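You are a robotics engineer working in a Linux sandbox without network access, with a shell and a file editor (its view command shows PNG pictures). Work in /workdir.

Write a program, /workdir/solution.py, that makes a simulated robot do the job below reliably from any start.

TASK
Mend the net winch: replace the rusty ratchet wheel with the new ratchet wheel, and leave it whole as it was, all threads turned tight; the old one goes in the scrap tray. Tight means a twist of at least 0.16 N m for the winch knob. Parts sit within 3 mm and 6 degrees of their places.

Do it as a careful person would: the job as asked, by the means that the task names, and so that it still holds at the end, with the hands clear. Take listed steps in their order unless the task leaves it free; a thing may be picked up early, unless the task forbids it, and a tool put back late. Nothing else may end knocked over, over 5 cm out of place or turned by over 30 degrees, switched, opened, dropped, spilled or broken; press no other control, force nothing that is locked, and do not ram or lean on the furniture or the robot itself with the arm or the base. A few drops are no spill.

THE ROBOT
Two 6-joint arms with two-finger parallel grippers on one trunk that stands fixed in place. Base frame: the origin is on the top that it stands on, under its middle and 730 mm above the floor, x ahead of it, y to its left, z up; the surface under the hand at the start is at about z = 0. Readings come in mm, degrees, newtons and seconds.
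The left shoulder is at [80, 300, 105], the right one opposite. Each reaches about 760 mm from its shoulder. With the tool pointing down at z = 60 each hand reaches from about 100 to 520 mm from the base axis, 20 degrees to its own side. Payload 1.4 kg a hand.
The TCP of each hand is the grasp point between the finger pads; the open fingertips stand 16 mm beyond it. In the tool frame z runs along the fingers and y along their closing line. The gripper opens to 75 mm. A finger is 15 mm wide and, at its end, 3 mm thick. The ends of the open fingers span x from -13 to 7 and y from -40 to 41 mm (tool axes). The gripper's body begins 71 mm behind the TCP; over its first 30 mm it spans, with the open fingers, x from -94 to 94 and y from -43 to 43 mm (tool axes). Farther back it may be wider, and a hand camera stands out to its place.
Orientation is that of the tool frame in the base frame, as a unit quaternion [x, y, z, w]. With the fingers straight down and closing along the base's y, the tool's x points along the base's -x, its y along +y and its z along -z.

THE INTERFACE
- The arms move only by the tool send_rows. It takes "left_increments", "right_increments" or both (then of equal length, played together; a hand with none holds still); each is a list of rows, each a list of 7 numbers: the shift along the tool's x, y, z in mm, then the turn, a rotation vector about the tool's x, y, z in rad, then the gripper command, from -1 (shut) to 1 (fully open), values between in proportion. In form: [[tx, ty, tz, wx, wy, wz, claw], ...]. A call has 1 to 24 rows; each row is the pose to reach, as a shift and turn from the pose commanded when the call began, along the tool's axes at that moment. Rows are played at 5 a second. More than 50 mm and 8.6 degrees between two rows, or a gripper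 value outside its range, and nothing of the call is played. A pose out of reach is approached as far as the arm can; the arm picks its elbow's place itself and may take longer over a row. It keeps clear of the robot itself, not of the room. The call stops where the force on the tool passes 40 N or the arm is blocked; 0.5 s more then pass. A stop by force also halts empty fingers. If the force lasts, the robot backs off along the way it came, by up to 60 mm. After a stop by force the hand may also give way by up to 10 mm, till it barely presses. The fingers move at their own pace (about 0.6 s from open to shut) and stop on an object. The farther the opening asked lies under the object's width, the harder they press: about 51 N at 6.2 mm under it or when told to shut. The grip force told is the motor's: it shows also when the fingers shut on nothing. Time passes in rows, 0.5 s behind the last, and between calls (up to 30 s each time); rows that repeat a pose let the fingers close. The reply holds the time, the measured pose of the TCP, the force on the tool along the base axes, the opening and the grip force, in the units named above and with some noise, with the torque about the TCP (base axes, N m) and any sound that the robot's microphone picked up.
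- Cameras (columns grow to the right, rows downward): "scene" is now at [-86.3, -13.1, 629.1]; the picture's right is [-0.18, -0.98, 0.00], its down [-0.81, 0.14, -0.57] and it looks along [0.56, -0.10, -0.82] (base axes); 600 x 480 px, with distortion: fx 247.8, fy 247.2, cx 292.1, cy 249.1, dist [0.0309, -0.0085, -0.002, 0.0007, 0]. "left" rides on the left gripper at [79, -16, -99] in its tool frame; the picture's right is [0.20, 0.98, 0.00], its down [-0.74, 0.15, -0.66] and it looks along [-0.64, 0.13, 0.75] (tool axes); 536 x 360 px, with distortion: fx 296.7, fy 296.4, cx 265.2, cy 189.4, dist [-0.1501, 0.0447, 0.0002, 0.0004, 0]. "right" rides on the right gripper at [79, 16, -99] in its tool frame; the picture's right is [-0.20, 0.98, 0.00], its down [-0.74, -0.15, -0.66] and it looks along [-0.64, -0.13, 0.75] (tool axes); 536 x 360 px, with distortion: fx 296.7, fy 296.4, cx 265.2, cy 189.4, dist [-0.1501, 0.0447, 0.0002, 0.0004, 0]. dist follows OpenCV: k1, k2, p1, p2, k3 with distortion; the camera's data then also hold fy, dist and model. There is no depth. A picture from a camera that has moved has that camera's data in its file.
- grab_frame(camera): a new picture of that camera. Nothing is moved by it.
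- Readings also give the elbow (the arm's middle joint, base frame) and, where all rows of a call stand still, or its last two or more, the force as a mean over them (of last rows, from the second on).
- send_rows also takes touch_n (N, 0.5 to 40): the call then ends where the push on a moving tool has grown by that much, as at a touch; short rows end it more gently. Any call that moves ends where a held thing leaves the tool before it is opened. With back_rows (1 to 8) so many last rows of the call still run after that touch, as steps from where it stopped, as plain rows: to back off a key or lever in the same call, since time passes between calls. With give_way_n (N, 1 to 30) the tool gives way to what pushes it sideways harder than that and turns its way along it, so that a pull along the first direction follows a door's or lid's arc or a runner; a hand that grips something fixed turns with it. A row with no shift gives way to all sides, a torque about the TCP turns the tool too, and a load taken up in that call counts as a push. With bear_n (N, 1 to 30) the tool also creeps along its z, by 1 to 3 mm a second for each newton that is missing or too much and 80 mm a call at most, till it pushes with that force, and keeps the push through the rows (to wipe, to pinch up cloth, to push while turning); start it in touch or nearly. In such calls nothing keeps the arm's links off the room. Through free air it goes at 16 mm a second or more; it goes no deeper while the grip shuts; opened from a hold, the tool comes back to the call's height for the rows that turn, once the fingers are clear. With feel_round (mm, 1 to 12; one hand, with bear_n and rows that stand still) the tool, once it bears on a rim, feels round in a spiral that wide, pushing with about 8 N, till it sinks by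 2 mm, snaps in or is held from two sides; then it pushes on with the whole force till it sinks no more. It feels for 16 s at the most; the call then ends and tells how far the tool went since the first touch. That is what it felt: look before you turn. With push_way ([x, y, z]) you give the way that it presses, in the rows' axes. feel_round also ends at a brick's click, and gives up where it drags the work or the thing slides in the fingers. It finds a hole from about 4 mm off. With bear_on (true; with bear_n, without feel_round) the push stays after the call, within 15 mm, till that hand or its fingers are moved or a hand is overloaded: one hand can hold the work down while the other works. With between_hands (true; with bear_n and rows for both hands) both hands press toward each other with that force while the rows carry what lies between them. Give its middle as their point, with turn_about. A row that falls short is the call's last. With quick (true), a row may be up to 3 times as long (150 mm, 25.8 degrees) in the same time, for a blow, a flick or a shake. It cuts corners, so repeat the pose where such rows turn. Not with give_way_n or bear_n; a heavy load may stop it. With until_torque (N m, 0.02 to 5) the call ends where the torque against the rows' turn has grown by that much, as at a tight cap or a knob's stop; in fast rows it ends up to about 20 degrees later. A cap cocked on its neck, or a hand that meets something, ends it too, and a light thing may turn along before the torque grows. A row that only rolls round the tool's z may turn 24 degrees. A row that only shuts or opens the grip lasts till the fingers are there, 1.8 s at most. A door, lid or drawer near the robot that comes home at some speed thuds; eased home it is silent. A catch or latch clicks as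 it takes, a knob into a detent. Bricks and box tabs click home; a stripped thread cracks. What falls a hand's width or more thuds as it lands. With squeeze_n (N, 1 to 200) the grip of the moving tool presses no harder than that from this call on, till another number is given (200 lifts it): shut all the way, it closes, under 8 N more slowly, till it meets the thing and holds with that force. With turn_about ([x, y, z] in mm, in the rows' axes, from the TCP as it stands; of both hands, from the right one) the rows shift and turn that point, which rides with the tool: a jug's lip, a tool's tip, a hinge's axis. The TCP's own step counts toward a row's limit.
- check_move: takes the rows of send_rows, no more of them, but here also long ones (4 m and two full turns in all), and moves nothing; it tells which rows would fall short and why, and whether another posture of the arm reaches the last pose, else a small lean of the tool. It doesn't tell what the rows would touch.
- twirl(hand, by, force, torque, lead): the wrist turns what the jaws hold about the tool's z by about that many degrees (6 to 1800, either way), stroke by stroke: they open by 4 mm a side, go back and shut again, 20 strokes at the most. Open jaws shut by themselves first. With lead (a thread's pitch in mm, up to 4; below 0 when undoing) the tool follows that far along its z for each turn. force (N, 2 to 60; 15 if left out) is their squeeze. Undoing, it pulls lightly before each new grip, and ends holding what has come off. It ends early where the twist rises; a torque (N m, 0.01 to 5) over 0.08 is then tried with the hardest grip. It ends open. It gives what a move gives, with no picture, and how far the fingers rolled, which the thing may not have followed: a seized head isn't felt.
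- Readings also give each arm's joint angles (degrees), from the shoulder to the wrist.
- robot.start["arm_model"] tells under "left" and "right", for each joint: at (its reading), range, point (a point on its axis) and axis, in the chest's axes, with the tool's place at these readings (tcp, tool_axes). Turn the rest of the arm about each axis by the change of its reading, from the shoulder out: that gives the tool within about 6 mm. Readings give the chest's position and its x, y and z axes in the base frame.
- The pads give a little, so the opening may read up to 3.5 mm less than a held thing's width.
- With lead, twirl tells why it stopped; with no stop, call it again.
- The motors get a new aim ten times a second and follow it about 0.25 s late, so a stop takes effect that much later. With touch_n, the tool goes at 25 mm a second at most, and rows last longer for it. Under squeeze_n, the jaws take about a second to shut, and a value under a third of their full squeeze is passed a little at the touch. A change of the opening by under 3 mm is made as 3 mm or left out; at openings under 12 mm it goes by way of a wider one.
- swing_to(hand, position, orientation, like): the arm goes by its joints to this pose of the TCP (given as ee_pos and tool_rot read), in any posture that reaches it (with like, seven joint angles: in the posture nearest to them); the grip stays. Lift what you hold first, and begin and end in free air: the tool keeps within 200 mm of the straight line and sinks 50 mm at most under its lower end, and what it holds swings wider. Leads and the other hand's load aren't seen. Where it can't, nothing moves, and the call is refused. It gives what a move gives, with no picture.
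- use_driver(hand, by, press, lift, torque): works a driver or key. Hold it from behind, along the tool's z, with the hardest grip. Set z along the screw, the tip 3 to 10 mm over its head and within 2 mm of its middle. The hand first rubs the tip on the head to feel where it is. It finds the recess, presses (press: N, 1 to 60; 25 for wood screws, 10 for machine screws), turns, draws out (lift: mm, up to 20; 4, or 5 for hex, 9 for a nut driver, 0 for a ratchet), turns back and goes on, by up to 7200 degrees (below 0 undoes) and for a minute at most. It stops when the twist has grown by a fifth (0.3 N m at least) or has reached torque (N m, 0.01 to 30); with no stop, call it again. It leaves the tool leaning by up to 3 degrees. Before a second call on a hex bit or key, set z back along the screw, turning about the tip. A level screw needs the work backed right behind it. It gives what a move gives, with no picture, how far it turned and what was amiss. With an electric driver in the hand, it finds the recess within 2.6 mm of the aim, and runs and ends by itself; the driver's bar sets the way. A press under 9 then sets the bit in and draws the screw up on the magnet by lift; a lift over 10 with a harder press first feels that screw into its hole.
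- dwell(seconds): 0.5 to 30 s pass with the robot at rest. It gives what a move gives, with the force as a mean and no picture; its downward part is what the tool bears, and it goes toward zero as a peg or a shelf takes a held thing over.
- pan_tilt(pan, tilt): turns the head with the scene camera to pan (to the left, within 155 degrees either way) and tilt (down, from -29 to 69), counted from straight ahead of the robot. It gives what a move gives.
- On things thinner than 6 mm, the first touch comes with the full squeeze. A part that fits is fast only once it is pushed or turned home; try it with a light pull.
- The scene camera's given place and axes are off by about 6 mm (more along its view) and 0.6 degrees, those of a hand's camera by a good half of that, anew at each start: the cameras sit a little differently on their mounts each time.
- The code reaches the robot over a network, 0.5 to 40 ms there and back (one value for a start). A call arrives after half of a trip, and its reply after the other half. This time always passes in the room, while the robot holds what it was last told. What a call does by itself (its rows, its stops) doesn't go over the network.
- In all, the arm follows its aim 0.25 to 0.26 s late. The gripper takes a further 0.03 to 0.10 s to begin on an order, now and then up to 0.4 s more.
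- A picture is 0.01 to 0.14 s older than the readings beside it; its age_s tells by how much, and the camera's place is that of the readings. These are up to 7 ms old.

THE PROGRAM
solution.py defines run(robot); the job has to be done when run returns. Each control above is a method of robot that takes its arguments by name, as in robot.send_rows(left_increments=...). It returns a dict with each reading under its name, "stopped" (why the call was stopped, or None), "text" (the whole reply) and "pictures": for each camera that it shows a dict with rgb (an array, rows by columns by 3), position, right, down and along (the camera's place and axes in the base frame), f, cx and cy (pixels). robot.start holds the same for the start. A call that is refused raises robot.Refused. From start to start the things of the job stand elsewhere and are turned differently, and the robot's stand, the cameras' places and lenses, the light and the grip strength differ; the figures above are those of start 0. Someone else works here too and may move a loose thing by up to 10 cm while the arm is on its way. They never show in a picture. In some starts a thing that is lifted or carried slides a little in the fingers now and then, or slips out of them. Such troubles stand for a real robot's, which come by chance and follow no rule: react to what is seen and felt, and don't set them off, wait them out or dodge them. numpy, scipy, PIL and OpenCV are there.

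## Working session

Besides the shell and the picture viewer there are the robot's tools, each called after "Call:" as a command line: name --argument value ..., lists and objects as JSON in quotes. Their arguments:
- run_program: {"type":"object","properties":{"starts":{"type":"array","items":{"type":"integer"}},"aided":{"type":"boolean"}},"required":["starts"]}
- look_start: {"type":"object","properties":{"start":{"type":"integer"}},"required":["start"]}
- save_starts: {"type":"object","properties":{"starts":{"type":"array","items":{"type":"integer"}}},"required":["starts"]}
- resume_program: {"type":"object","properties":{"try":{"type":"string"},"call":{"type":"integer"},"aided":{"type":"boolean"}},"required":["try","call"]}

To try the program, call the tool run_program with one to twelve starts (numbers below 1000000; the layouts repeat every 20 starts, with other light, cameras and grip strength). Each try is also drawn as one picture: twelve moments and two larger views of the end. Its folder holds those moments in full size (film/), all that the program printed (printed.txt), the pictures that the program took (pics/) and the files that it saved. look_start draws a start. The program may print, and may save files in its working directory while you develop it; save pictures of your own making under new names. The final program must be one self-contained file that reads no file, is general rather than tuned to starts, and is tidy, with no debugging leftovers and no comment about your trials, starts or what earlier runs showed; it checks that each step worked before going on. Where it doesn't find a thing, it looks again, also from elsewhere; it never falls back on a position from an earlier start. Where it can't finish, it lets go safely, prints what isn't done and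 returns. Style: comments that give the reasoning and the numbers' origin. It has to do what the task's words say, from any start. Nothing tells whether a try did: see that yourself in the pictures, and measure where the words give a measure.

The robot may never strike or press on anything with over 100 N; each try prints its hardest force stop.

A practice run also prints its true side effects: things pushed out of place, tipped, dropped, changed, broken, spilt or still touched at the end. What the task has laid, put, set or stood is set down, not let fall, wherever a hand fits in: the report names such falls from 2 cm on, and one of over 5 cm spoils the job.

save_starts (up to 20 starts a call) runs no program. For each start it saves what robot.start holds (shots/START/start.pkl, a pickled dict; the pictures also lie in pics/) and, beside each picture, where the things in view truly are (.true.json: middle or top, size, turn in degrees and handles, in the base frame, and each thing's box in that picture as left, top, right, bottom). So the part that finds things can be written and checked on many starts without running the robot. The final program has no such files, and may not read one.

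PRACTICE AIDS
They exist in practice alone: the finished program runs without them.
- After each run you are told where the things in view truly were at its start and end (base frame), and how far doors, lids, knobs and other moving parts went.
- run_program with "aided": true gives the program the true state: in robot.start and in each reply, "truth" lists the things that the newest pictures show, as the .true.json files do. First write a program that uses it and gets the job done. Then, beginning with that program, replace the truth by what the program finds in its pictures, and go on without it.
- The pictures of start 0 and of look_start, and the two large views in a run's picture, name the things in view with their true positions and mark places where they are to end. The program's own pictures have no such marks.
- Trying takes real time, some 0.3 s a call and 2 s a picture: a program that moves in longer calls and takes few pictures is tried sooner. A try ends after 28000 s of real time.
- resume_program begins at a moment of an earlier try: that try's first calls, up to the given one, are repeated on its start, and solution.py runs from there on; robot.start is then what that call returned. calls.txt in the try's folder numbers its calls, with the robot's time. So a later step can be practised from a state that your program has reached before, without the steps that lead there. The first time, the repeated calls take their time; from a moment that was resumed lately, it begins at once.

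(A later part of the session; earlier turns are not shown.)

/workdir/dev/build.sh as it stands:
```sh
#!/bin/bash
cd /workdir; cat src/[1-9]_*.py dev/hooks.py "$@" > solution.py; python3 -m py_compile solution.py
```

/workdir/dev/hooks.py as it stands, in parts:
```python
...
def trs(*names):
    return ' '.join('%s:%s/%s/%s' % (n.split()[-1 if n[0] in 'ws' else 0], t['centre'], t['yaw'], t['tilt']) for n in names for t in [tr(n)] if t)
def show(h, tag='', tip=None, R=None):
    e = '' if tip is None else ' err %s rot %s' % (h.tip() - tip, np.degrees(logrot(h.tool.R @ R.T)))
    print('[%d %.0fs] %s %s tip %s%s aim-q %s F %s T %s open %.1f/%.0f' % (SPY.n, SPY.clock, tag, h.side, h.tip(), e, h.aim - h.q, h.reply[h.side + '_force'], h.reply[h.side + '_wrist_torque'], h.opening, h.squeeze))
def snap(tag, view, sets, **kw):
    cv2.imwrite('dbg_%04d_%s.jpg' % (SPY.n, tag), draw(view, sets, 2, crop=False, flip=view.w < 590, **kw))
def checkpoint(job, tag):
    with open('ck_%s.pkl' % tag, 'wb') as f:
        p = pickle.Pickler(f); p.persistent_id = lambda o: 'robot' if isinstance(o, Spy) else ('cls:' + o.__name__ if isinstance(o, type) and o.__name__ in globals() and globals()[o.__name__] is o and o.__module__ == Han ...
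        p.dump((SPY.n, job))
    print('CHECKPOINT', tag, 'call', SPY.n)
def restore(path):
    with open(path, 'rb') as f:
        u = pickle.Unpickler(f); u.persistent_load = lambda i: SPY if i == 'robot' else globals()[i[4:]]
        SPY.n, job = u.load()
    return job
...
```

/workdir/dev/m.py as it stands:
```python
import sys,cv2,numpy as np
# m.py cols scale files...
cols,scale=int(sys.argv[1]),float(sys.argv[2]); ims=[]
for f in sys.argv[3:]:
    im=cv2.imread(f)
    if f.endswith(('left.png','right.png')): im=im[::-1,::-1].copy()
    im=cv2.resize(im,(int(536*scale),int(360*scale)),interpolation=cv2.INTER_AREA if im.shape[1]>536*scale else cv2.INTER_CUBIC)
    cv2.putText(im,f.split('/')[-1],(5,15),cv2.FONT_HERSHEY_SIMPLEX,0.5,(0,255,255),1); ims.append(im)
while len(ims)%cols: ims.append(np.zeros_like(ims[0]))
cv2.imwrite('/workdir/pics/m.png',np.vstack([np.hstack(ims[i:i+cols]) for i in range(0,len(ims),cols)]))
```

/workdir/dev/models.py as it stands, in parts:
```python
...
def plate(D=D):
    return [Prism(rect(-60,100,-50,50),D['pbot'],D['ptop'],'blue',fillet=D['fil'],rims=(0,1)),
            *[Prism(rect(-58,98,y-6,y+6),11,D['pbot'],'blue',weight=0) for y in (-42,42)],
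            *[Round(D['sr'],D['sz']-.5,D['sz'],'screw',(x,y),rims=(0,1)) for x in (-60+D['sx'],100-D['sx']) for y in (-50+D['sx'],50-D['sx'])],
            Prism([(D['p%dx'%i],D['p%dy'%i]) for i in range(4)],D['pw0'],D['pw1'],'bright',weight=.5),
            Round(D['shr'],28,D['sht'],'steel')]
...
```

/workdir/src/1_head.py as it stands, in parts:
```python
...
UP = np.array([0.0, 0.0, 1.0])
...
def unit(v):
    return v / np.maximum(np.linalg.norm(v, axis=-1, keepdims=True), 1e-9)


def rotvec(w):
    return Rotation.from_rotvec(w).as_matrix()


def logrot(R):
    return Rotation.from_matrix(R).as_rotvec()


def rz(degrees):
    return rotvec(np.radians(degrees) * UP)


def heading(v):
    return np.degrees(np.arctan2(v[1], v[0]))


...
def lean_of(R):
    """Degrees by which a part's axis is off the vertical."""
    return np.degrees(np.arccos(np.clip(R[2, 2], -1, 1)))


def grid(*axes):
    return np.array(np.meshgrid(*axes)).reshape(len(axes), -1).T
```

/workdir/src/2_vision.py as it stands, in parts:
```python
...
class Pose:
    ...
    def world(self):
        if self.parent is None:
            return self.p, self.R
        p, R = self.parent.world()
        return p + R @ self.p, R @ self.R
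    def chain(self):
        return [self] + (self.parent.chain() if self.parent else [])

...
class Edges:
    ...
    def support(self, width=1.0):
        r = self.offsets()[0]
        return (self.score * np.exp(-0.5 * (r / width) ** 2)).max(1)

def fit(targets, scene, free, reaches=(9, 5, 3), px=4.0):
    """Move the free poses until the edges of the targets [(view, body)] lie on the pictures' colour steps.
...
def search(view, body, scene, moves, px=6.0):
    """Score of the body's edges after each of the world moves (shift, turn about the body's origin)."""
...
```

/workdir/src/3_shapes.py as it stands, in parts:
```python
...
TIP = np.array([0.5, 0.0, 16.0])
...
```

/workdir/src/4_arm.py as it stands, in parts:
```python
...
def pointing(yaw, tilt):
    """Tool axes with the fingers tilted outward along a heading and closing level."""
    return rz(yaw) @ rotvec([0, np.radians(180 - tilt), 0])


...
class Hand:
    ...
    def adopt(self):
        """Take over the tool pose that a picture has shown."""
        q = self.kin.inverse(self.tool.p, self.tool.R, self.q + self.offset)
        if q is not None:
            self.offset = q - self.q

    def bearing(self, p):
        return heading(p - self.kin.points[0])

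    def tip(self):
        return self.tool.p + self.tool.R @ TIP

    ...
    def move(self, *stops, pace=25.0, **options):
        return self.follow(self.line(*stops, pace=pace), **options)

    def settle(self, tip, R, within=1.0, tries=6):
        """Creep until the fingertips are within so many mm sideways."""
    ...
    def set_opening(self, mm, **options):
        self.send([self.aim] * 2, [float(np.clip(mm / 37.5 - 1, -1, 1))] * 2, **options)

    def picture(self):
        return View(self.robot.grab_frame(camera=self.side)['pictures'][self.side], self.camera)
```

```bash
cd /workdir && grep -v "^\[.*\] \(grip\|pull\)" runs/008_start0/printed.txt | cut -c1-230; python3 dev/m.py 2 1.3 runs/008_start0/dbg_*.jpg; ls runs/008_start0
```

```text
[42 74s] back right tip [287.82 -45.73 121.46] err [-2.18  0.27 -0.39] rot [-0.09  0.28  0.37] aim-q [ 0.24  0.94 -0.99  0.74  0.79  1.04] F [-3.0, -4.4, -2.2] T [0.11, 0.03, 0.06] open 48.2/0
[44 80s] turn right tip [292.73 -53.04 121.5 ] err [ 2.73 -7.04 -0.35] rot [-1.82 -0.62 -0.9 ] aim-q [-0.08  0.79 -0.92  0.16 -2.15 -0.7 ] F [-5.4, -4.1, 0.6] T [-0.06, -0.22, -0.05] open 35.0/29
knob:[290.0, -46.0, 125.0]/146.0/0 crank:[285.0, -82.0, 117.0]/-98.0/0
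knob:[290.0, -46.0, 125.0]/146.0/0 rise 0.7851890947857214
[48 86s] back right tip [290.5  -46.37 123.25] err [ 0.5  -0.37  0.86] rot [-0.08 -0.08  0.01] aim-q [ 0.5   0.89 -0.71  0.63  0.6   1.04] F [-2.3, -5.5, -2.4] T [0.08, -0.02, 0.02] open 50.2/0
knob:[290.0, -46.0, 125.0]/146.0/0 real 33.30422568321228
[50 91s] turn right tip [292.04 -51.5  122.59] err [ 2.04 -5.5   0.2 ] rot [-1.3  -0.58 -1.23] aim-q [-0.13  1.04 -1.12  0.47 -1.83 -1.12] F [-4.6, -2.9, -0.5] T [-0.24, -0.02, -0.07] open 34.2/28
knob:[290.0, -46.0, 125.0]/-84.0/0 crank:[285.0, -82.0, 117.0]/-98.0/0
knob:[290.0, -46.0, 125.0]/-83.0/0 rise 0.838433540507765
[54 97s] back right tip [289.77 -46.22 122.47] err [-0.23 -0.22 -0.46] rot [-0.13  0.04 -0.23] aim-q [ 0.44  0.84 -0.93  0.61  0.57  0.75] F [-3.4, -5.1, -2.5] T [0.04, 0.05, 0.01] open 50.2/0
knob:[290.0, -46.0, 125.0]/-83.0/0 real 37.413039684295654
[56 103s] turn right tip [292.13 -51.39 122.45] err [ 2.13 -5.39 -0.48] rot [-1.79 -0.58 -1.05] aim-q [-0.32  0.63 -0.75  0.14 -2.18 -1.15] F [-5.5, -3.1, 0.0] T [-0.07, -0.18, -0.05] open 34.7/28
knob:[290.0, -46.0, 126.0]/46.0/0 crank:[285.0, -82.0, 117.0]/-98.0/0
knob:[290.0, -46.0, 126.0]/46.0/0 rise 0.6641649013757842
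[60] look right dp [ 0.49  1.81 -1.24] dR [0.67 0.3  0.29] support [0.31 0.53 0.66 0.52 0.46]
[290.42 -45.96 119.78]
[61 109s] back right tip [289.58 -45.16 123.8 ] err [-0.42  0.84  0.51] rot [-0.01 -0.02  0.1 ] aim-q [ 0.3   0.83 -0.7   0.57  0.58  0.83] F [-3.9, -5.4, -2.1] T [0.1, -0.03, 0.07] open 49.6/0
knob:[290.0, -46.0, 126.0]/44.0/0 real 38.150986433029175
[63 115s] turn right tip [292.72 -49.82 124.14] err [ 2.72 -3.82  0.86] rot [-1.24 -0.7  -0.84] aim-q [-0.3   0.74 -0.6   0.31 -1.87 -0.92] F [-5.1, -4.5, -0.4] T [0.01, -0.34, -0.11] open 35.2/30
knob:[290.0, -46.0, 126.0]/174.0/0 crank:[285.0, -82.0, 117.0]/-98.0/0
knob:[290.0, -46.0, 126.0]/174.0/0 rise 0.5226018930223404
[67 120s] back right tip [289.78 -46.42 123.44] err [-0.22 -0.42 -0.38] rot [-0.12  0.32  0.1 ] aim-q [ 0.49  0.73 -0.77  0.5   0.78  1.06] F [-3.9, -4.6, -2.6] T [0.08, -0.01, 0.03] open 50.2/0
knob:[290.0, -46.0, 126.0]/174.0/0 real 33.192748069763184
[69 126s] turn right tip [292.3  -49.09 123.63] err [ 2.3  -3.09 -0.19] rot [-1.18 -0.31 -1.03] aim-q [-0.24  0.49 -0.53  0.31 -1.53 -1.07] F [-3.9, -4.4, 0.1] T [-0.04, -0.21, -0.1] open 34.6/26
knob:[290.0, -46.0, 127.0]/-56.0/0 crank:[285.0, -82.0, 117.0]/-98.0/0
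knob:[290.0, -46.0, 127.0]/-55.0/0 rise 0.7797575461933093
[73 132s] back right tip [289.56 -46.21 124.45] err [-0.44 -0.21  0.09] rot [ 0.04 -0.03 -0.23] aim-q [ 0.4   1.04 -1.06  0.71  0.66  0.69] F [-3.4, -4.7, -2.8] T [0.04, 0.02, 0.01] open 50.6/0
knob:[290.0, -46.0, 127.0]/-55.0/0 real 37.143669843673706
[75 138s] turn right tip [292.4  -49.48 124.67] err [ 2.4  -3.48  0.31] rot [-1.14 -0.71 -1.1 ] aim-q [-0.33  0.92 -0.95  0.63 -1.81 -1.25] F [-5.2, -4.4, 0.2] T [-0.08, -0.12, -0.09] open 34.6/28
knob:[290.0, -46.0, 127.0]/74.0/0 crank:[285.0, -82.0, 117.0]/-98.0/0
knob:[290.0, -46.0, 127.0]/74.0/0 rise 0.8167194700499181
[79] look right dp [-0.01 -0.02 -0.35] dR [0.   0.21 0.38] support [0.36 0.5  0.63 0.52 0.51]
[290.48 -45.93 121.17]
[80 144s] back right tip [289.72 -45.43 125.54] err [-0.28  0.57  0.87] rot [0.08 0.2  0.18] aim-q [ 0.43  0.85 -0.63  0.46  0.9   1.  ] F [-3.3, -4.6, -4.0] T [0.09, 0.01, 0.05] open 50.6/0
knob:[290.0, -46.0, 127.0]/73.0/0 real 36.62977480888367
[82 150s] turn right tip [292.56 -49.36 125.68] err [ 2.56 -3.36  1.01] rot [-1.   -0.7  -0.85] aim-q [-0.27  0.87 -0.8   0.5  -1.63 -0.91] F [-5.2, -4.5, -0.2] T [-0.04, -0.18, -0.09] open 35.2/29
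knob:[290.0, -46.0, 128.0]/-157.0/0 crank:[285.0, -82.0, 117.0]/-98.0/0
knob:[290.0, -46.0, 128.0]/-156.0/0 rise 0.7158861861050951
[86 156s] back right tip [290.26 -46.47 125.37] err [ 0.26 -0.47  0.16] rot [-0.01 -0.13 -0.07] aim-q [ 0.45  1.03 -1.11  0.79  0.68  0.88] F [-2.4, -4.6, -3.2] T [0.08, -0.01, 0.0] open 50.1/0
knob:[290.0, -46.0, 128.0]/-157.0/0 real 38.43614912033081
[88 161s] turn right tip [292.19 -48.93 125.58] err [ 2.19 -2.93  0.37] rot [-0.89 -0.48 -0.98] aim-q [-0.23  0.86 -0.87  0.59 -1.43 -1.04] F [-4.6, -2.9, 0.1] T [-0.09, -0.07, -0.06] open 34.6/28
knob:[290.0, -46.0, 128.0]/-26.0/0 crank:[285.0, -82.0, 117.0]/-98.0/0
knob:[290.0, -46.0, 128.0]/-25.0/0 rise 0.29055032347879717
[92 167s] back right tip [289.95 -45.6  125.91] err [-0.05  0.4   0.15] rot [-0.21  0.12 -0.1 ] aim-q [ 0.36  0.64 -0.54  0.31  0.66  0.72] F [-2.7, -5.3, -2.8] T [0.07, 0.01, 0.07] open 50.4/0
knob:[290.0, -46.0, 128.0]/-25.0/0 real 37.55117678642273
[94 173s] turn right tip [292.14 -49.15 126.28] err [ 2.14 -3.15  0.53] rot [-0.99 -0.67 -1.01] aim-q [-0.34  0.97 -0.74  0.45 -1.66 -1.18] F [-3.4, -2.5, -0.8] T [-0.05, -0.07, -0.08] open 34.6/29
knob:[290.0, -46.0, 129.0]/104.0/0 crank:[285.0, -82.0, 117.0]/-98.0/0
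knob:[290.0, -46.0, 129.0]/104.0/0 rise 0.6426932772069875
[98] look right dp [-0.25  0.1   0.02] dR [0.01 0.16 0.95] support [0.48 0.45 0.62 0.52 0.55]
[290.54 -45.9  122.86]
[99 179s] back right tip [290.71 -46.7  124.95] err [ 0.71 -0.7  -1.41] rot [-0.13 -0.02 -0.14] aim-q [ 0.51  0.92 -1.03  0.74  0.59  0.8 ] F [-2.9, -5.8, -3.3] T [0.06, 0.02, 0.0] open 49.6/0
knob:[290.0, -46.0, 129.0]/104.0/0 real 34.64715123176575
[101 185s] turn right tip [291.33 -48.28 125.52] err [ 1.33 -2.28 -0.84] rot [-0.85 -0.3  -1.02] aim-q [-0.31  0.81 -1.02  0.71 -1.32 -1.23] F [-4.6, -3.3, -1.2] T [-0.08, -0.03, -0.06] open 35.2/29
knob:[290.0, -46.0, 129.0]/-126.0/0 crank:[285.0, -82.0, 117.0]/-98.0/0
knob:[290.0, -46.0, 129.0]/-125.0/0 rise 0.9312641396400636
[105 190s] back right tip [289.78 -45.69 126.72] err [-0.22  0.31 -0.19] rot [-0.14  0.23  0.1 ] aim-q [ 0.44  0.68 -0.6   0.37  0.74  0.89] F [-2.6, -5.6, -1.9] T [0.05, 0.03, 0.04] open 50.1/0
knob:[290.0, -46.0, 129.0]/-125.0/0 real 32.613539934158325
[107 196s] turn right tip [291.65 -48.18 126.87] err [ 1.65 -2.18 -0.04] rot [-0.75 -0.44 -0.57] aim-q [-0.31  0.86 -0.9   0.6  -1.28 -0.73] F [-6.0, -3.1, 0.5] T [-0.1, -0.21, -0.07] open 34.4/27
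knob:[290.0, -46.0, 130.0]/6.0/0 crank:[285.0, -82.0, 117.0]/-98.0/0
knob:[290.0, -46.0, 130.0]/7.0/0 rise 0.9520062602271082
[111 202s] back right tip [290.13 -46.3  127.31] err [ 0.13 -0.3  -0.14] rot [-0.13  0.22 -0.01] aim-q [ 0.54  0.74 -0.67  0.38  0.78  0.93] F [-2.0, -5.2, -2.9] T [0.07, 0.01, 0.07] open 50.2/0
knob:[290.0, -46.0, 130.0]/6.0/0 real 37.10210156440735
[113 208s] turn right tip [291.47 -48.17 127.48] err [ 1.47 -2.17  0.04] rot [-0.7  -0.56 -0.75] aim-q [-0.34  0.92 -1.1   0.8  -1.35 -0.96] F [-4.5, -3.4, 0.2] T [-0.12, -0.04, -0.09] open 34.7/28
knob:[290.0, -46.0, 131.0]/135.0/0 crank:[285.0, -82.0, 117.0]/-98.0/0
knob:[290.0, -46.0, 131.0]/136.0/0 rise 0.8241528000145024
[117] look right dp [ 0.01 -0.07  0.03] dR [-0.02 -0.04 -0.  ] support [0.46 0.46 0.66 0.52 0.54]
[290.58 -45.87 124.45]
[118 214s] back right tip [290.34 -46.05 128.87] err [ 0.34 -0.05  0.92] rot [-0.17 -0.28 -0.03] aim-q [ 0.36  0.83 -0.68  0.45  0.4   0.76] F [-3.5, -5.5, -4.0] T [0.05, 0.03, 0.05] open 49.8/0
knob:[290.0, -46.0, 131.0]/136.0/0 real 36.429309606552124
[120 219s] turn right tip [291.2  -47.81 128.82] err [ 1.2  -1.81  0.87] rot [-0.5  -0.21 -0.75] aim-q [-0.23  0.77 -0.73  0.46 -1.01 -0.89] F [-4.9, -3.3, -0.6] T [-0.03, -0.09, -0.03] open 35.0/29
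knob:[290.0, -46.0, 131.0]/-94.0/0 crank:[285.0, -82.0, 117.0]/-98.0/0
knob:[289.0, -45.0, 141.0]/-93.0/0 rise 9.417999396959402
[122] look right dp [ 0.13 -0.15  0.44] dR [ 0.09 -0.   -0.07] support [0.46 0.49 0.64 0.48]
CHECKPOINT off call 122
real time 460 s, cpu 2 s, calls 122
calls.txt
ck_off.pkl
dbg_0060_look.jpg
dbg_0079_look.jpg
dbg_0098_look.jpg
dbg_0117_look.jpg
dbg_0122_look.jpg
film
film.png
log.pkl
pics
printed.txt
solution.py
```

View /workdir/pics/m.png

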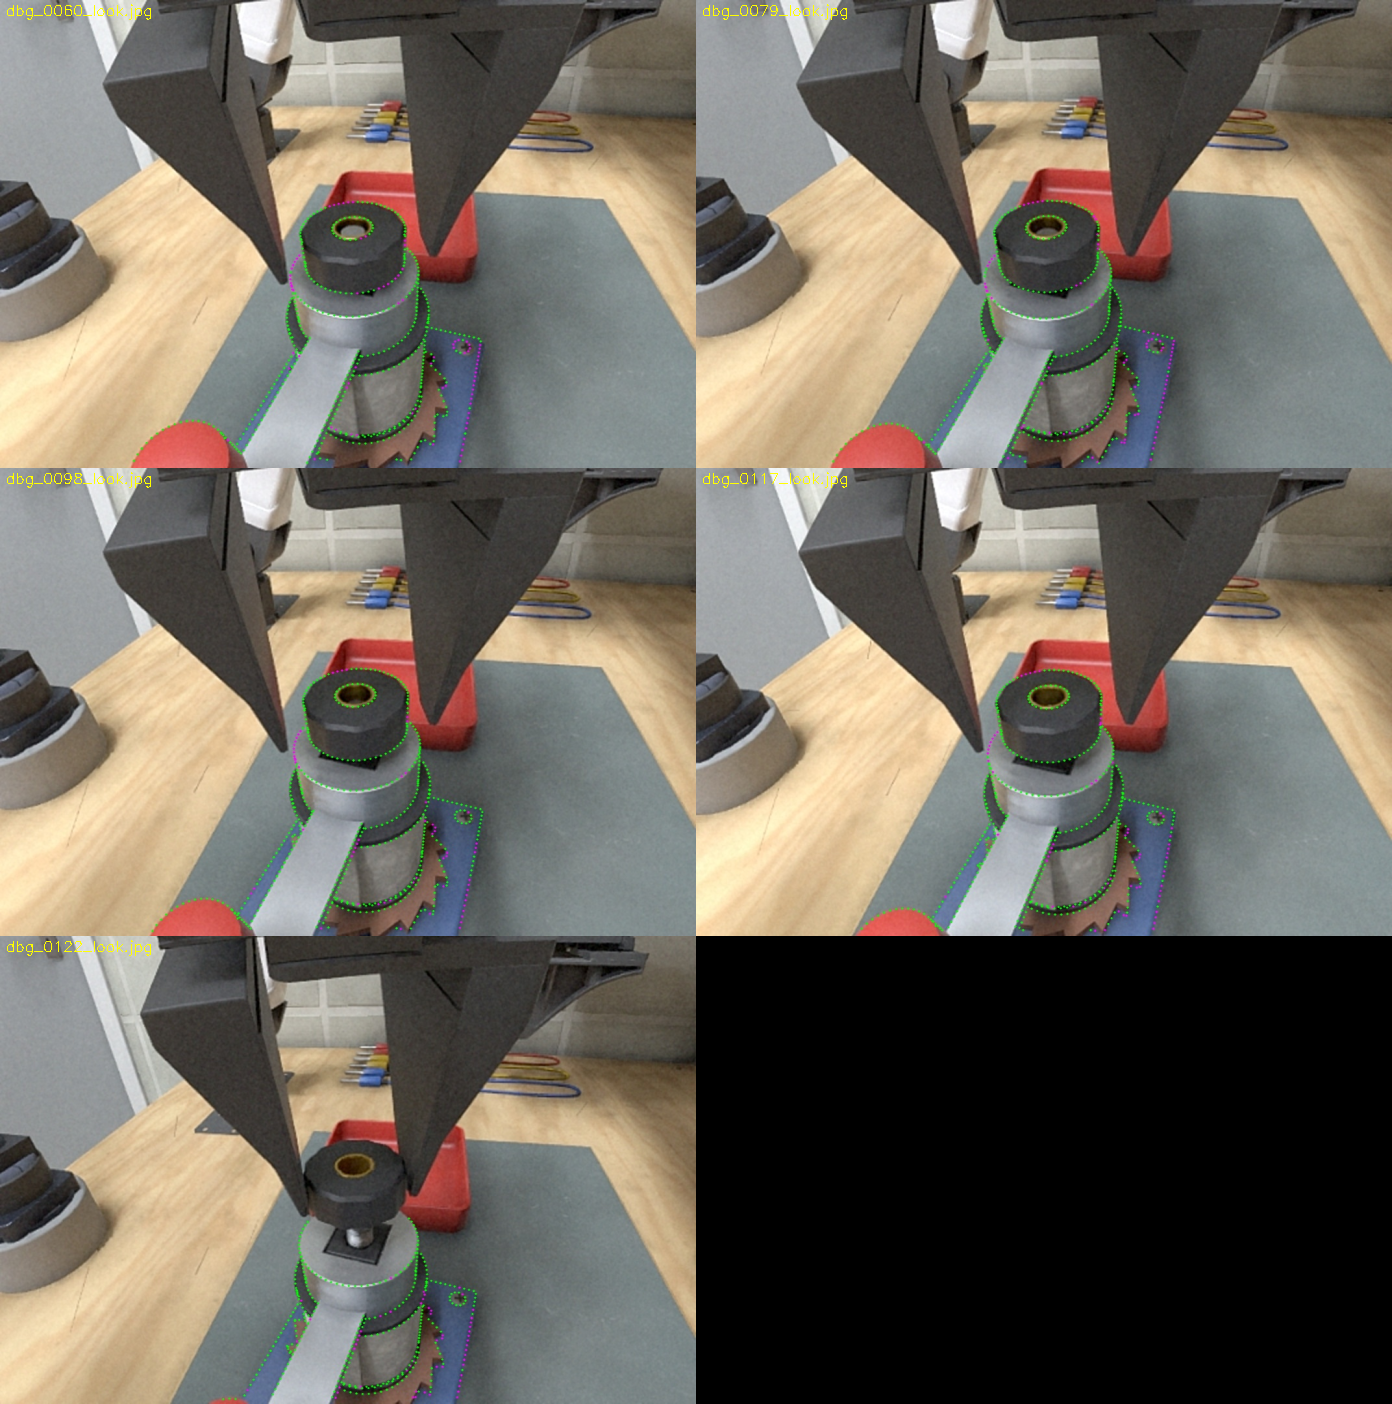

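```bash
cd /workdir && python3 dev/m.py 3 1.1 runs/005_start0/pics/04[124589]_*.png; cat dev/models.py | head -70; python3 -c "
import pickle;print(pickle.load(open('dev/Dw.pkl','rb')))"
```

```text
from vis import *
D=dict(ptop=28.0,pbot=21.0,fil=1.5,sx=10.,sr=4.5,sz=28.4,pw0=35.5,pw1=41.5,
 wr=39.,wroot=33.,w0=35.,w1=41.,wph=0.,hub=12.,h1=56.,
 dr=28.,ds=26.,df0=45.,df1=90.,d1=94.,cr=23.,c1=114.,ca=9.,ca1=100.,cl=83.5,
 kr=17.6,k0=115.,k1=129.,br=6.5,shr=5.,sht=131.,hr0=7.,hr1=11.,hr2=9.5,hz1=128.,hz2=137.,
 p0x=53.5,p0y=-35.5,p1x=64.,p1y=-36.4,p2x=66.5,p2y=2.2,p3x=59.7,p3y=11.6)
def rect(x0,x1,y0,y1): return [(x0,y0),(x1,y0),(x1,y1),(x0,y1)]
def plate(D=D):
    return [Prism(rect(-60,100,-50,50),D['pbot'],D['ptop'],'blue',fillet=D['fil'],rims=(0,1)),
            *[Prism(rect(-58,98,y-6,y+6),11,D['pbot'],'blue',weight=0) for y in (-42,42)],
            *[Round(D['sr'],D['sz']-.5,D['sz'],'screw',(x,y),rims=(0,1)) for x in (-60+D['sx'],100-D['sx']) for y in (-50+D['sx'],50-D['sx'])],
            Prism([(D['p%dx'%i],D['p%dy'%i]) for i in range(4)],D['pw0'],D['pw1'],'bright',weight=.5),
            Round(D['shr'],28,D['sht'],'steel')]
def teeth(D):
    out=[]
    for k in range(16):
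        a=np.radians(22.5*k+D['wph'])
        u=np.array([np.cos(a),np.sin(a)])
        out+=[D['wr']*u,D['wroot']*u][::D.get('wdir',1)]
    return out
def wheel(D=D,c='rust'):
    return [Prism(teeth(D),D['w0'],D['w1'],c),Prism(rect(-D['hub'],D['hub'],-D['hub'],D['hub']),D['w1'],D['h1'],c)]
def drum(D=D):
    return [Round(D['dr'],41,D['df0'],'black'),Round(D['ds'],D['df0'],D['df1'],'strap',rims=(1,0)),Round(D['dr'],D['df1'],D['d1'],'black')]
def crank(D=D):
    a=np.radians(np.arange(-90,91,30)); L=D['cl']
    return [Round(D['cr'],D['d1'],D['c1'],'steel'),Prism([(20,-D['ca'])]+[(L+D['ca']*np.cos(t),D['ca']*np.sin(t)) for t in a]+[(20,D['ca'])],D['d1'],D['ca1'],'steel'),
            Round(D['hr0'],D['ca1'],D['hz1'],'red',(L,0),D['hr1'],rims=(1,0)),Round(D['hr1'],D['hz1'],D['hz2'],'red',(L,0),D['hr2'],rims=(0,1))]
def knob(D=D):
    return [Round(D['kr'],D['k0'],D['k1'],'black'),Round(D['br'],D['k1'],D['k1']+.2,'brass',rims=(0,1))]
def board(): return [Prism(rect(-330,330,-150,150),0,11,'board',weight=0)]
MOUNT={'left':([78.8,-16.7,-100.0],[[0.2024,0.9793,0.0001],[-0.739,0.1528,-0.6561],[-0.6426,0.1327,0.7547]]),
       'right':([79.6,15.4,-100.4],[[-0.2027,0.9792,-0.0004],[-0.7387,-0.1532,-0.6564],[-0.6428,-0.1328,0.7544]])}
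def mount(side,parent=None): return Pose(MOUNT[side][0],Rot.from_matrix(np.array(MOUNT[side][1]).T).as_matrix(),parent)
D.update(fxn=7.,fzt=16.,fxt=-3.,ft0=2.2,fzk=-13.,ft1=6.5,fzu=-51.,ft2=23.5,fzb=-60.,fxb=-50.,fg=0.035,fy0=0.,fxn2=7.,ft3=23.5)
def fingers(D,opening):
    out=[]
    for sg in (1,-1):
        def ring(z,t):
            k=(D['fzt']-z)/(D['fzt']-D['fzb']); xf=D['fxt']+k*(D['fxb']-D['fxt']); xn=D['fxn']+k*(D['fxn2']-D['fxn'])
            return [(x,sg*(opening/2+D['fy0']+y),z) for x in (xn,xf) for y in (D['fg']*(D['fzt']-z),t)]
        out+=[Hull(ring(D['fzt'],D['ft0'])+ring(D['fzk'],D['ft1']),'finger'),Hull(ring(D['fzk'],D['ft1'])+ring(D['fzu'],D['ft2'])+ring(D['fzb'],D['ft3']),'finger')]
    return out
def palm(D): return [Prism(rect(-50,22,-95,95),-85,-62,'finger',weight=0)]
FK=dict(xn=7.,zt=16.,xt=-8.,t0=2.9,zk=-9.,t1=7.1,zu=-52.,t2=25.,zb=-60.,xb=-53.,g=0.5,y0=0.,xn2=7.,t3=25.5)
for f in 'ab': D.update({f+k:v for k,v in FK.items()})
def fingers(D,opening,side):
    out=[]
    for f,sg in (('a',1),('b',-1)):
        if side=='left': sg=-sg
        d=lambda k: D[f+k]
        def ring(z,t):
            k=(d('zt')-z)/(d('zt')-d('zb')); xf=d('xt')+k*(d('xb')-d('xt')); xn=d('xn')+k*(d('xn2')-d('xn'))
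            return [(x,sg*(opening/2+y),z) for x in (xn,xf) for y in (d('y0')+d('g')*k,t)]
        out+=[Hull(ring(d('zt'),d('t0'))+ring(d('zk'),d('t1')),'finger'),Hull(ring(d('zk'),d('t1'))+ring(d('zu'),d('t2'))+ring(d('zb'),d('t3')),'finger')]
    return out
def palm(D): return [Prism(rect(-50,12,-95,95),-85,-61,'finger',weight=0)]
{'ptop': np.float64(26.41873164452548), 'pbot': 21.0, 'fil': np.float64(1.4856752877026604), 'sx': np.float64(9.94974786774677), 'sr': np.float64(4.720095618584043), 'sz': np.float64(27.324524616583393), 'pw0': np.float64(40.6346715786045), 'pw1': np.float64(40.80078774378725), 'wr': np.float64(39.98515215223255), 'wroot': np.float64(34.508976976211784), 'w0': np.float64(35.20947969070681), 'w1': 41.0, 'wph': np.float64(1.0840560782137973), 'hub': 12.0, 'h1': 56.0, 'dr': np.float64(27.47397248809448), 'ds': np.float64(26.851746866114894), 'df0': np.float64(47.047004531560916), 'df1': np.float64(90.69372494928867), 'd1': np.float64(95.41225043712035), 'cr': np.float64(22.871096769690244), 'c1': np.float64(115.24693942077539), 'ca': np.float64(9.05409366652304), 'ca1': np.float64(99.90083460661435), 'cl': np.float64(83.51574966345821), 'kr': np.float64(17.450706604196345), 'k0': np.float64(116.41641996704392), 'k1': np.float64(128.93790954734308), 'br': np.float64(6.808857908524051), 'shr': 5.0, 'sht': 131.0, 'hr0': np.float64(5.494682558450838), 'hr1': np.float64(10.588917998747904), 'hr2': np.float64(9.04940928152784), 'hz1': np.float64(124.65098487296584), 'hz2': np.float64(136.7018542939754), 'p0x': np.float64(52.50417122256256), 'p0y': np.float64(-35.43488073026087), 'p1x': np.float64(65.47633750663852), 'p1y': np.float64(-36.39890396287587), 'p2x': np.float64(66.7137774208792), 'p2y': np.float64(1.4116061107584634), 'p3x': np.float64(59.46739555577621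), 'p3y': np.float64(12.78527206954639), 'fxn': 7.0, 'fzt': 16.0, 'fxt': -3.0, 'ft0': 2.2, 'fzk': -13.0, 'ft1': 6.5, 'fzu': -51.0, 'ft2': 23.5, 'fzb': -60.0, 'fxb': -50.0, 'fg': 0.035, 'fy0': 0.0, 'fxn2': 7.0, 'ft3': 23.5, 'axn': 7.0, 'azt': 16.0, 'axt': np.float64(-5.036254964690215), 'at0': np.float64(2.878725606319201), 'azk': np.float64(-8.572144957319678), 'at1': np.float64(6.978856007016833), 'azu': np.float64(-52.2860432247494), 'at2': np.float64(25.37145851575238), 'azb': -61.0, 'axb': np.float64(-70.34480538848092), 'ag': np.float64(4.629446188718055), 'ay0': np.float64(-0.5763243400393827), 'axn2': np.float64(7.412020515679076), 'at3': np.float64(25.820769278681745), 'bxn': np.float64(5.911432714582668), 'bzt': np.float64(16.841454423997842), 'bxt': np.float64(-6.477087017432553), 'bt0': np.float64(3.433375707095504), 'bzk': np.float64(-5.666341936492137), 'bt1': np.float64(6.9851018100909466), 'bzu': np.float64(-46.87979065961362), 'bt2': np.float64(24.053483516769052), 'bzb': -61.0, 'bxb': np.float64(-69.24475116134762), 'bg': np.float64(1.0883115426626508), 'by0': np.float64(0.06568836964243702), 'bxn2': np.float64(4.720968570879285), 'bt3': np.float64(24.67060397458606), 'wdir': -1}
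```

View /workdir/pics/m.png

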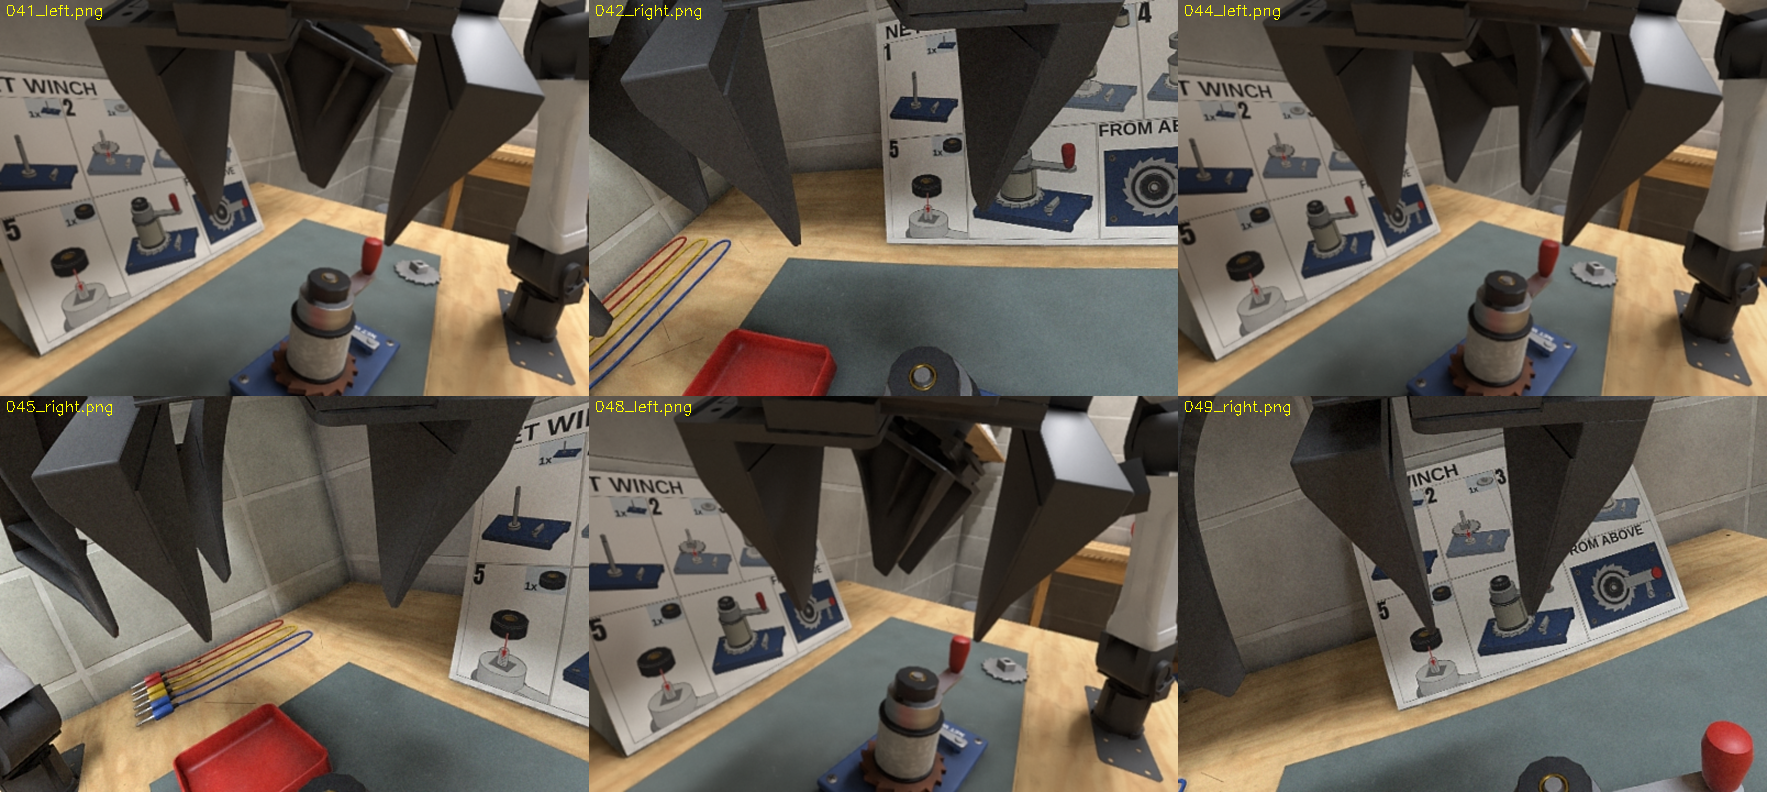

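View /workdir/runs/008_start0/film.png

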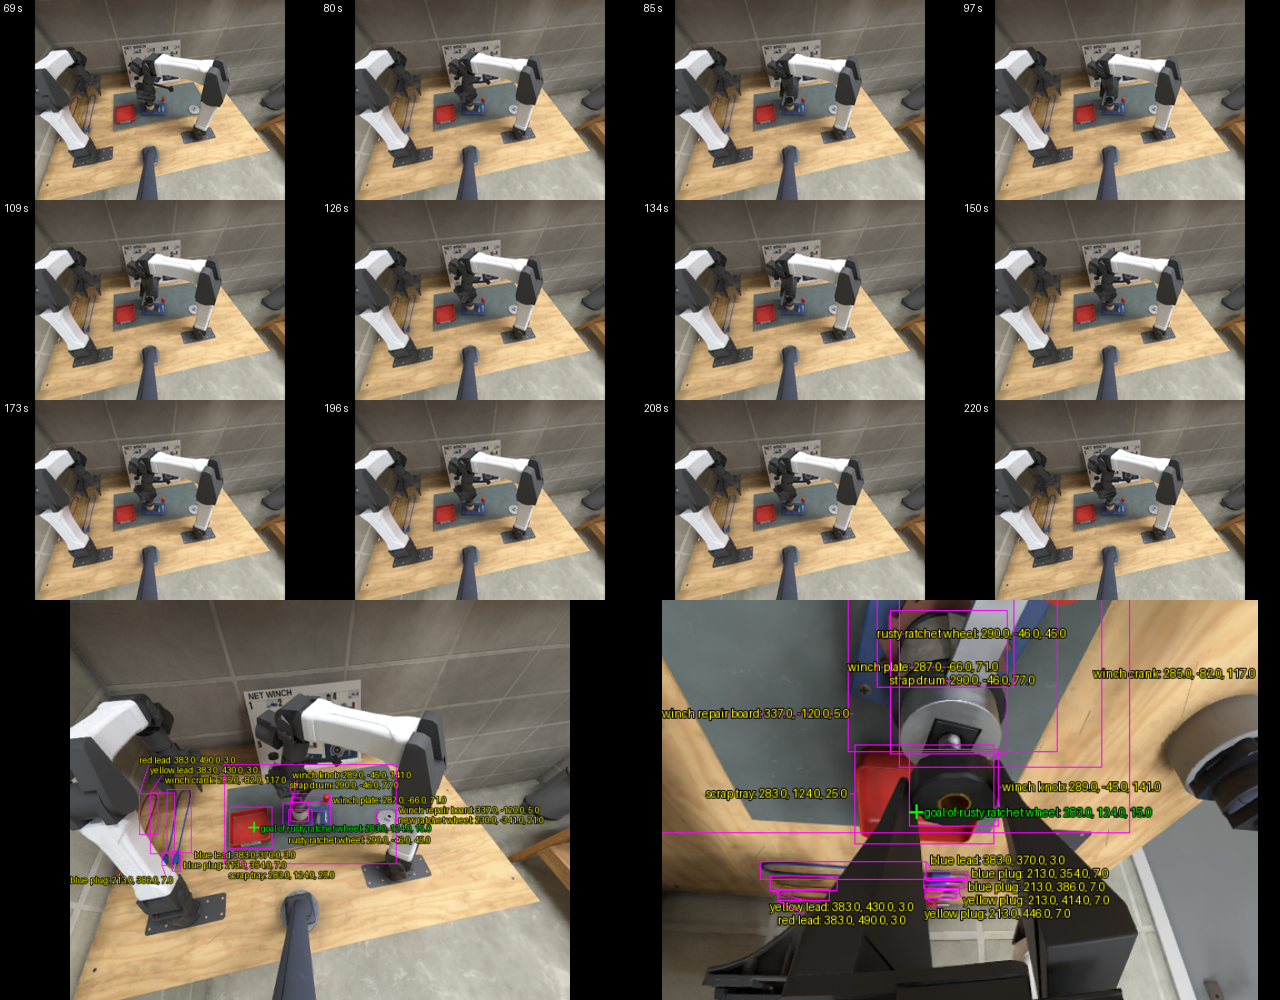

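```bash
cd /workdir && cat > dev/x3.py <<'EOF'
def attach(pose,parent):
    p,R=pose.world()
    if parent is not None:
        pp,PR=parent.world(); p,R=(p-pp)@PR,PR.T@R
    pose.p,pose.R,pose.parent=p,R,parent
def tool_for(h,pose,p,R):
    Rt=R@pose.R.T
    return p-Rt@pose.p+Rt@TIP,Rt
def look2(J,hs,free,wide=False,tag='look',skip=()):
    vs=[h.picture() for h in hs]; scene=[J.plate,J.board,*J.parts.values(),*[h.body for h in J.hands.values()]]
    tg=[J.plate]+[b for n,b in J.parts.items() if n not in skip]
    old=[(h.tool.p.copy(),h.tool.R.copy()) for h in hs]
    if wide:
        for h,v in zip(hs,vs):
            c,Rc=h.camera.world(); ax=np.arange(-50,51,1.5); mv=grid(ax,ax)@Rc[:,:2].T
            s=sum(search(v,b,scene,mv) for b in tg if h.tool not in b.pose.chain()); to=J.W.p+70*UP-c
            Q=rotvec(np.cross(unit(to+mv[s.argmax()]),unit(to))); h.tool.p,h.tool.R=c+Q@(h.tool.p-c),Q@h.tool.R
    fr={h.tool:(20,5) if wide else (4,1.2) for h in hs}; fr.update({J.parts[n].pose:d for n,d in free.items()})
    sets,C=fit([(v,b) for v in vs for b in tg],scene,fr,reaches=(14,9,5,3) if wide else (8,5,3))
    for h,v,(p0,R0) in zip(hs,vs,old):
        h.adopt(); snap(tag+'_'+h.side,v,sets)
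        SPY.log.append((SPY.n,'look',dict(side=h.side,q=h.q,aim=h.aim,way=h.way,opening=h.opening,tool=(h.tool.p,h.tool.R),cam=(h.camera.p,h.camera.R),pic=v.pic,parts={n:b.pose.world() for n,b in J.parts.items()},others={s:(g.tool.p,g.tool.R,g.opening) for s,g in J.hands.items()}),{}))
        print('[%d] %s %s dp %s dR %s support %s'%(SPY.n,tag,h.side,h.tool.p-p0,np.degrees(logrot(h.tool.R@R0.T)),{e.body.name:round(e.support().mean(),2) for e in sets if e.view is v}))
    print('    ',' '.join('%s %s/%.1f/%.1f'%(n,b.pose.world()[0],heading(b.pose.world()[1][:,0]),lean_of(b.pose.world()[1])) for n,b in J.parts.items() if n in free))
    print('    ',trs('winch knob','winch crank','strap drum','rusty ratchet wheel'))
SH=((.4,.4,.2),(.2,.2,4)); LO=((5,5,.1),(.1,.1,5)); HE=(2,2)
def main(robot):
    J=restore('/workdir/runs/008_start0/ck_off.pkl'); r,l=J.hands['right'],J.hands['left']; W=J.W; y=r.bearing(W.p)
    for n,b in J.parts.items(): b.name=n
    J.plate.name='plate'
    K,Dr,Cr,Ru=[J.parts[n].pose for n in ('knob','drum','crank','rusty')]
    Dr.R=rz(-97); Ru.R=rz(-97)
    K.p=np.array([289.5,-45.5,134.5]); attach(K,r.tool)
    look2(J,[r],dict(knob=HE,crank=SH,rusty=SH,drum=SH))
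    park=np.array([410.,-170,11]); yp=r.bearing(park)
    r.move((W.p+152*UP,pointing(y+65,16)),(W.p+152*UP,pointing(y,16)),(park+100*UP,pointing(yp,16)),pace=35)
    Rk=K.world()[1]; Rk=rz(heading(Rk[:,0]))
    r.move(tool_for(r,K,park+12*UP,Rk)); show(r,'above'); print(trs('winch knob'))
    r.move(tool_for(r,K,park-3*UP,Rk),pace=6,free=False); show(r,'down'); print(trs('winch knob'))
    r.set_opening(50); attach(K,None); K.p[2]=11; K.R=Rk
    r.move((r.tip()+30*UP,r.tool.R)); look2(J,[r],dict(knob=LO,crank=SH,rusty=SH,drum=SH))
    r.claw=1.0
    r.move((r.tip()+100*UP,r.tool.R),(W.p-135*rz(y)[:,0]+150*UP,pointing(y,25)),pace=40); show(r,'observer')
    look2(J,[r],dict(crank=SH,rusty=SH,drum=SH),wide=True,skip=['knob'])
    yl=l.bearing(W.p); u=rz(yl)[:,0]
    l.move((l.tip()+[-30,0,60],pointing(0,22)),(W.p-110*u+170*UP,pointing(yl,25)),pace=40); show(l)
    look2(J,[l],dict(crank=SH,rusty=SH,drum=SH),wide=True,skip=['knob'])
    R=pointing(yl,38); tip=W.p+72*UP+R@(TIP-[-2,0,4])
    l.move((tip-55*u+25*UP,R)); look2(J,[l],dict(crank=SH,rusty=SH,drum=SH),skip=['knob'])
    l.move((tip,R),pace=12); show(l,'at drum',tip,R); look2(J,[l,r],dict(crank=SH,rusty=SH,drum=SH),skip=['knob'])
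    print(l.settle(tip,R,tries=3)); show(l,'settled',tip,R)
    checkpoint(J,'drum')
    l.set_opening(0,squeeze_n=200); show(l,'grip',tip,R); attach(Cr,Dr); attach(Dr,l.tool)
    for z in (30,60,102):
        l.move((tip+z*UP,R),pace=10,free=False); show(l,'lift',tip+z*UP,R)
        look2(J,[l,r],dict(crank=SH,rusty=SH,drum=HE),skip=['knob'])
    checkpoint(J,'lifted')
    r.move((W.p-110*rz(y)[:,0]+85*UP,pointing(y,38)),pace=30); look2(J,[r],dict(rusty=SH,drum=HE),skip=['knob'],tag='low')
    r.move((W.p-135*rz(y)[:,0]+150*UP,pointing(y,25)),pace=40)
    park=np.array([410.,60,11]); yp=l.bearing(park)
    Rd=rz(heading(Dr.world()[1][:,0])+yp-yl)
    l.move(tool_for(l,Dr,park+135*UP,Rd),tool_for(l,Dr,park+15*UP,Rd)); show(l,'above'); print(trs('strap drum','winch crank'))
    l.move(tool_for(l,Dr,park-3*UP,Rd),pace=6,free=False); show(l,'down'); print(trs('strap drum','winch crank'))
    l.set_opening(75); attach(Dr,None); Dr.p[2]=11; Dr.R=Rd; print(trs('strap drum','winch crank'))
    up=rz(yp)[:,0]
    l.move((l.tip()-55*up+25*UP,l.tool.R)); look2(J,[l],dict(crank=SH,drum=LO),skip=['knob'])
    l.move((l.tip()+100*UP,l.tool.R),(W.p-80*u+150*UP,pointing(yl,22)),pace=40); look2(J,[l,r],dict(rusty=SH),skip=['knob','drum','crank'])
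    checkpoint(J,'parked')
    for d,z,t in ((60,110,18),(50,70,25)):
        l.move((W.p-d*u+z*UP,pointing(yl,t))); look2(J,[l],dict(rusty=SH),skip=['knob','drum','crank'])
    for dy,d,z,t in ((0,50,125,5),(0,50,70,15),(-35,50,70,15)):
        r.move((W.p-d*rz(y+dy)[:,0]+z*UP,pointing(y+dy,t))); look2(J,[r],dict(rusty=SH),skip=['knob','drum','crank'])
    checkpoint(J,'wheel')
EOF
sed -i "s/        r.move((W.p-d\*rz(y+dy)/        r.move((W.p-d*rz(y+dy)/; s/    for dy,d,z,t in ((0,50,125,5)/    l.move((W.p-170*u+150*UP,pointing(yl,28)),pace=40)\n    for dy,d,z,t in ((0,50,125,5)/" dev/x3.py; dev/build.sh dev/common.py dev/x3.py; grep -n "170\*u" dev/x3.py
```

```text
71:    l.move((W.p-170*u+150*UP,pointing(yl,28)),pace=40)
```

Call:
resume_program --try "008_start0" --call 122 --aided true

```text
start 0: the program ran to its end; ended at 276 s after 51 calls; force stops 1, the hardest at 99 N; side effects: none; picture: runs/009_start0/film.png
truly, at the start (base frame, mm): winch plate middle [287.0, -66.0, 71.0], turned -100.0 degrees; new ratchet wheel middle [230.0, -341.0, 21.0], turned -134.0 degrees; strap drum middle [290.0, -46.0, 77.0], turned -100.0 degrees; winch crank middle [284.0, -81.0, 117.0], turned -100.0 degrees; winch knob middle [290.0, -46.0, 122.0], turned -100.0 degrees; rusty ratchet wheel middle [290.0, -46.0, 45.0], turned -100.0 degrees; winch scrap top [283.0, 124.0, 15.0], turned -89.0 degrees; blue lead middle [383.0, 370.0, 3.0]; yellow lead middle [383.0, 430.0, 3.0]; blue plug middle [213.0, 354.0, 7.0], turned 90.0 degrees; winch repair board middle [337.0, -120.0, 5.0], turned -89.0 degrees; blue plug middle [213.0, 386.0, 7.0], turned 90.0 degrees; red lead middle [383.0, 490.0, 3.0]; scrap tray middle [283.0, 124.0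, 25.0], turned -89.0 degrees; winch leaflet middle [623.0, -134.0, 133.0], turned -89.0 degrees; red plug middle [213.0, 506.0, 7.0], turned 90.0 degrees
truly, at the end (base frame, mm): winch plate middle [361.0, 17.0, 71.0], turned -108.0 degrees; new ratchet wheel middle [230.0, -341.0, 21.0], turned -134.0 degrees; strap drum middle [550.0, 144.0, 28.0], turned -89.0 degrees; winch crank middle [506.0, 109.0, 24.0], turned -93.0 degrees; winch knob middle [405.0, -185.0, 18.0], turned 174.0 degrees; rusty ratchet wheel middle [368.0, 35.0, 45.0], turned -97.0 degrees; winch scrap top [287.0, 161.0, 15.0], turned -76.0 degrees; winch repair board middle [337.0, -120.0, 5.0], turned -89.0 degrees; scrap tray middle [287.0, 161.0, 25.0], turned -76.0 degrees; blue plug middle [213.0, 354.0, 7.0], turned 90.0 degrees; blue plug middle [213.0, 386.0, 7.0], turned 90.0 degrees; yellow plug middle [213.0, 414.0, 7.0], turned 90.0 degrees; blue lead middle [383.0, 370.0, 3.0]; winch leaflet middle [623.0, -134.0, 133.0], turned -89.0 degrees; yellow plug middle [213.0, 446.0, 7.0], turned 90.0 degrees; red plug middle [213.0, 474.0, 7.0], turned 90.0 degrees
/55 rusty:[368.0, 36.0, 46.0]/-97.0/4
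   [160] NOTE stops so far : 1, the hardest at 99 N
[162] look left dp [-0.44 -1.2   0.75] dR [-0.02 -0.41 -0.18] support {'plate': np.float64(0.03), 'rusty': np.float64(0.01)}
[162] look right dp [ 0.02 -0.15  1.12] dR [-0.05  0.04 -0.02] support {'plate': np.float64(0.1), 'rusty': np.float64(0.01)}
     rusty [289.75 -45.44  35.04]/-97.7/0.1
     knob:[405.0, -185.0, 18.0]/174.0/0 crank:[506.0, 109.0, 24.0]/-93.0/85 drum:[550.0, 144.0, 28.0]/-89.0/90 rusty:[368.0, 35.0, 45.0]/-97.0/0
CHECKPOINT parked call 162
   [163] NOTE stops so far : 1, the hardest at 99 N
[164] look left dp [-0.14  1.21 -2.53] dR [ 0.18 -0.42 -0.04] support {'plate': np.float64(0.04), 'rusty': np.float64(0.01)}
     rusty [289.77 -45.43  35.05]/-97.3/0.1
     knob:[405.0, -185.0, 18.0]/174.0/0 crank:[506.0, 109.0, 24.0]/-93.0/85 drum:[550.0, 144.0, 28.0]/-89.0/90 rusty:[368.0, 35.0, 45.0]/-97.0/0
   [165] NOTE stops so far : 1, the hardest at 99 N
[166] look left dp [ 0.59  0.88 -2.02] dR [ 0.42 -0.22 -0.02] support {'plate': np.float64(0.04), 'rusty': np.float64(0.01)}
     rusty [289.75 -45.44  35.05]/-96.3/0.1
     knob:[405.0, -185.0, 18.0]/174.0/0 crank:[506.0, 109.0, 24.0]/-93.0/85 drum:[550.0, 144.0, 28.0]/-89.0/90 rusty:[368.0, 35.0, 45.0]/-97.0/0
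   [167] NOTE stops so far : 1, the hardest at 99 N
   [168] NOTE stops so far : 1, the hardest at 99 N
[169] look right dp [-0.23  1.26 -0.01] dR [0.31 0.55 0.05] support {'plate': np.float64(0.08), 'rusty': np.float64(0.01)}
     rusty [289.7  -45.45  35.04]/-94.9/0.1
     knob:[405.0, -185.0, 18.0]/174.0/0 crank:[506.0, 109.0, 24.0]/-93.0/85 drum:[550.0, 144.0, 28.0]/-89.0/90 rusty:[368.0, 35.0, 45.0]/-97.0/0
   [170] NOTE stops so far : 1, the hardest at 99 N
[171] look right dp [ 0.65  0.38 -1.17] dR [-0.79 -0.37 -0.05] support {'plate': np.float64(0.08), 'rusty': np.float64(0.03)}
     rusty [289.7  -45.44  35.04]/-91.5/0.1
     knob:[405.0, -185.0, 18.0]/174.0/0 crank:[506.0, 109.0, 24.0]/-93.0/85 drum:[550.0, 144.0, 28.0]/-89.0/90 rusty:[368.0, 35.0, 45.0]/-97.0/0
   [172] NOTE stops so far : 1, the hardest at 99 N
[173] look right dp [ 0.26  0.41 -0.05] dR [ 0.26 -0.15  0.07] support {'plate': np.float64(0.07), 'rusty': np.float64(0.01)}
     rusty [289.7  -45.45  35.04]/-91.6/0.1
     knob:[405.0, -185.0, 18.0]/174.0/0 crank:[506.0, 109.0, 24.0]/-93.0/85 drum:[550.0, 144.0, 28.0]/-89.0/90 rusty:[368.0, 35.0, 45.0]/-97.0/0
CHECKPOINT wheel call 173
real time 163 s, cpu 3 s, calls 173
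```

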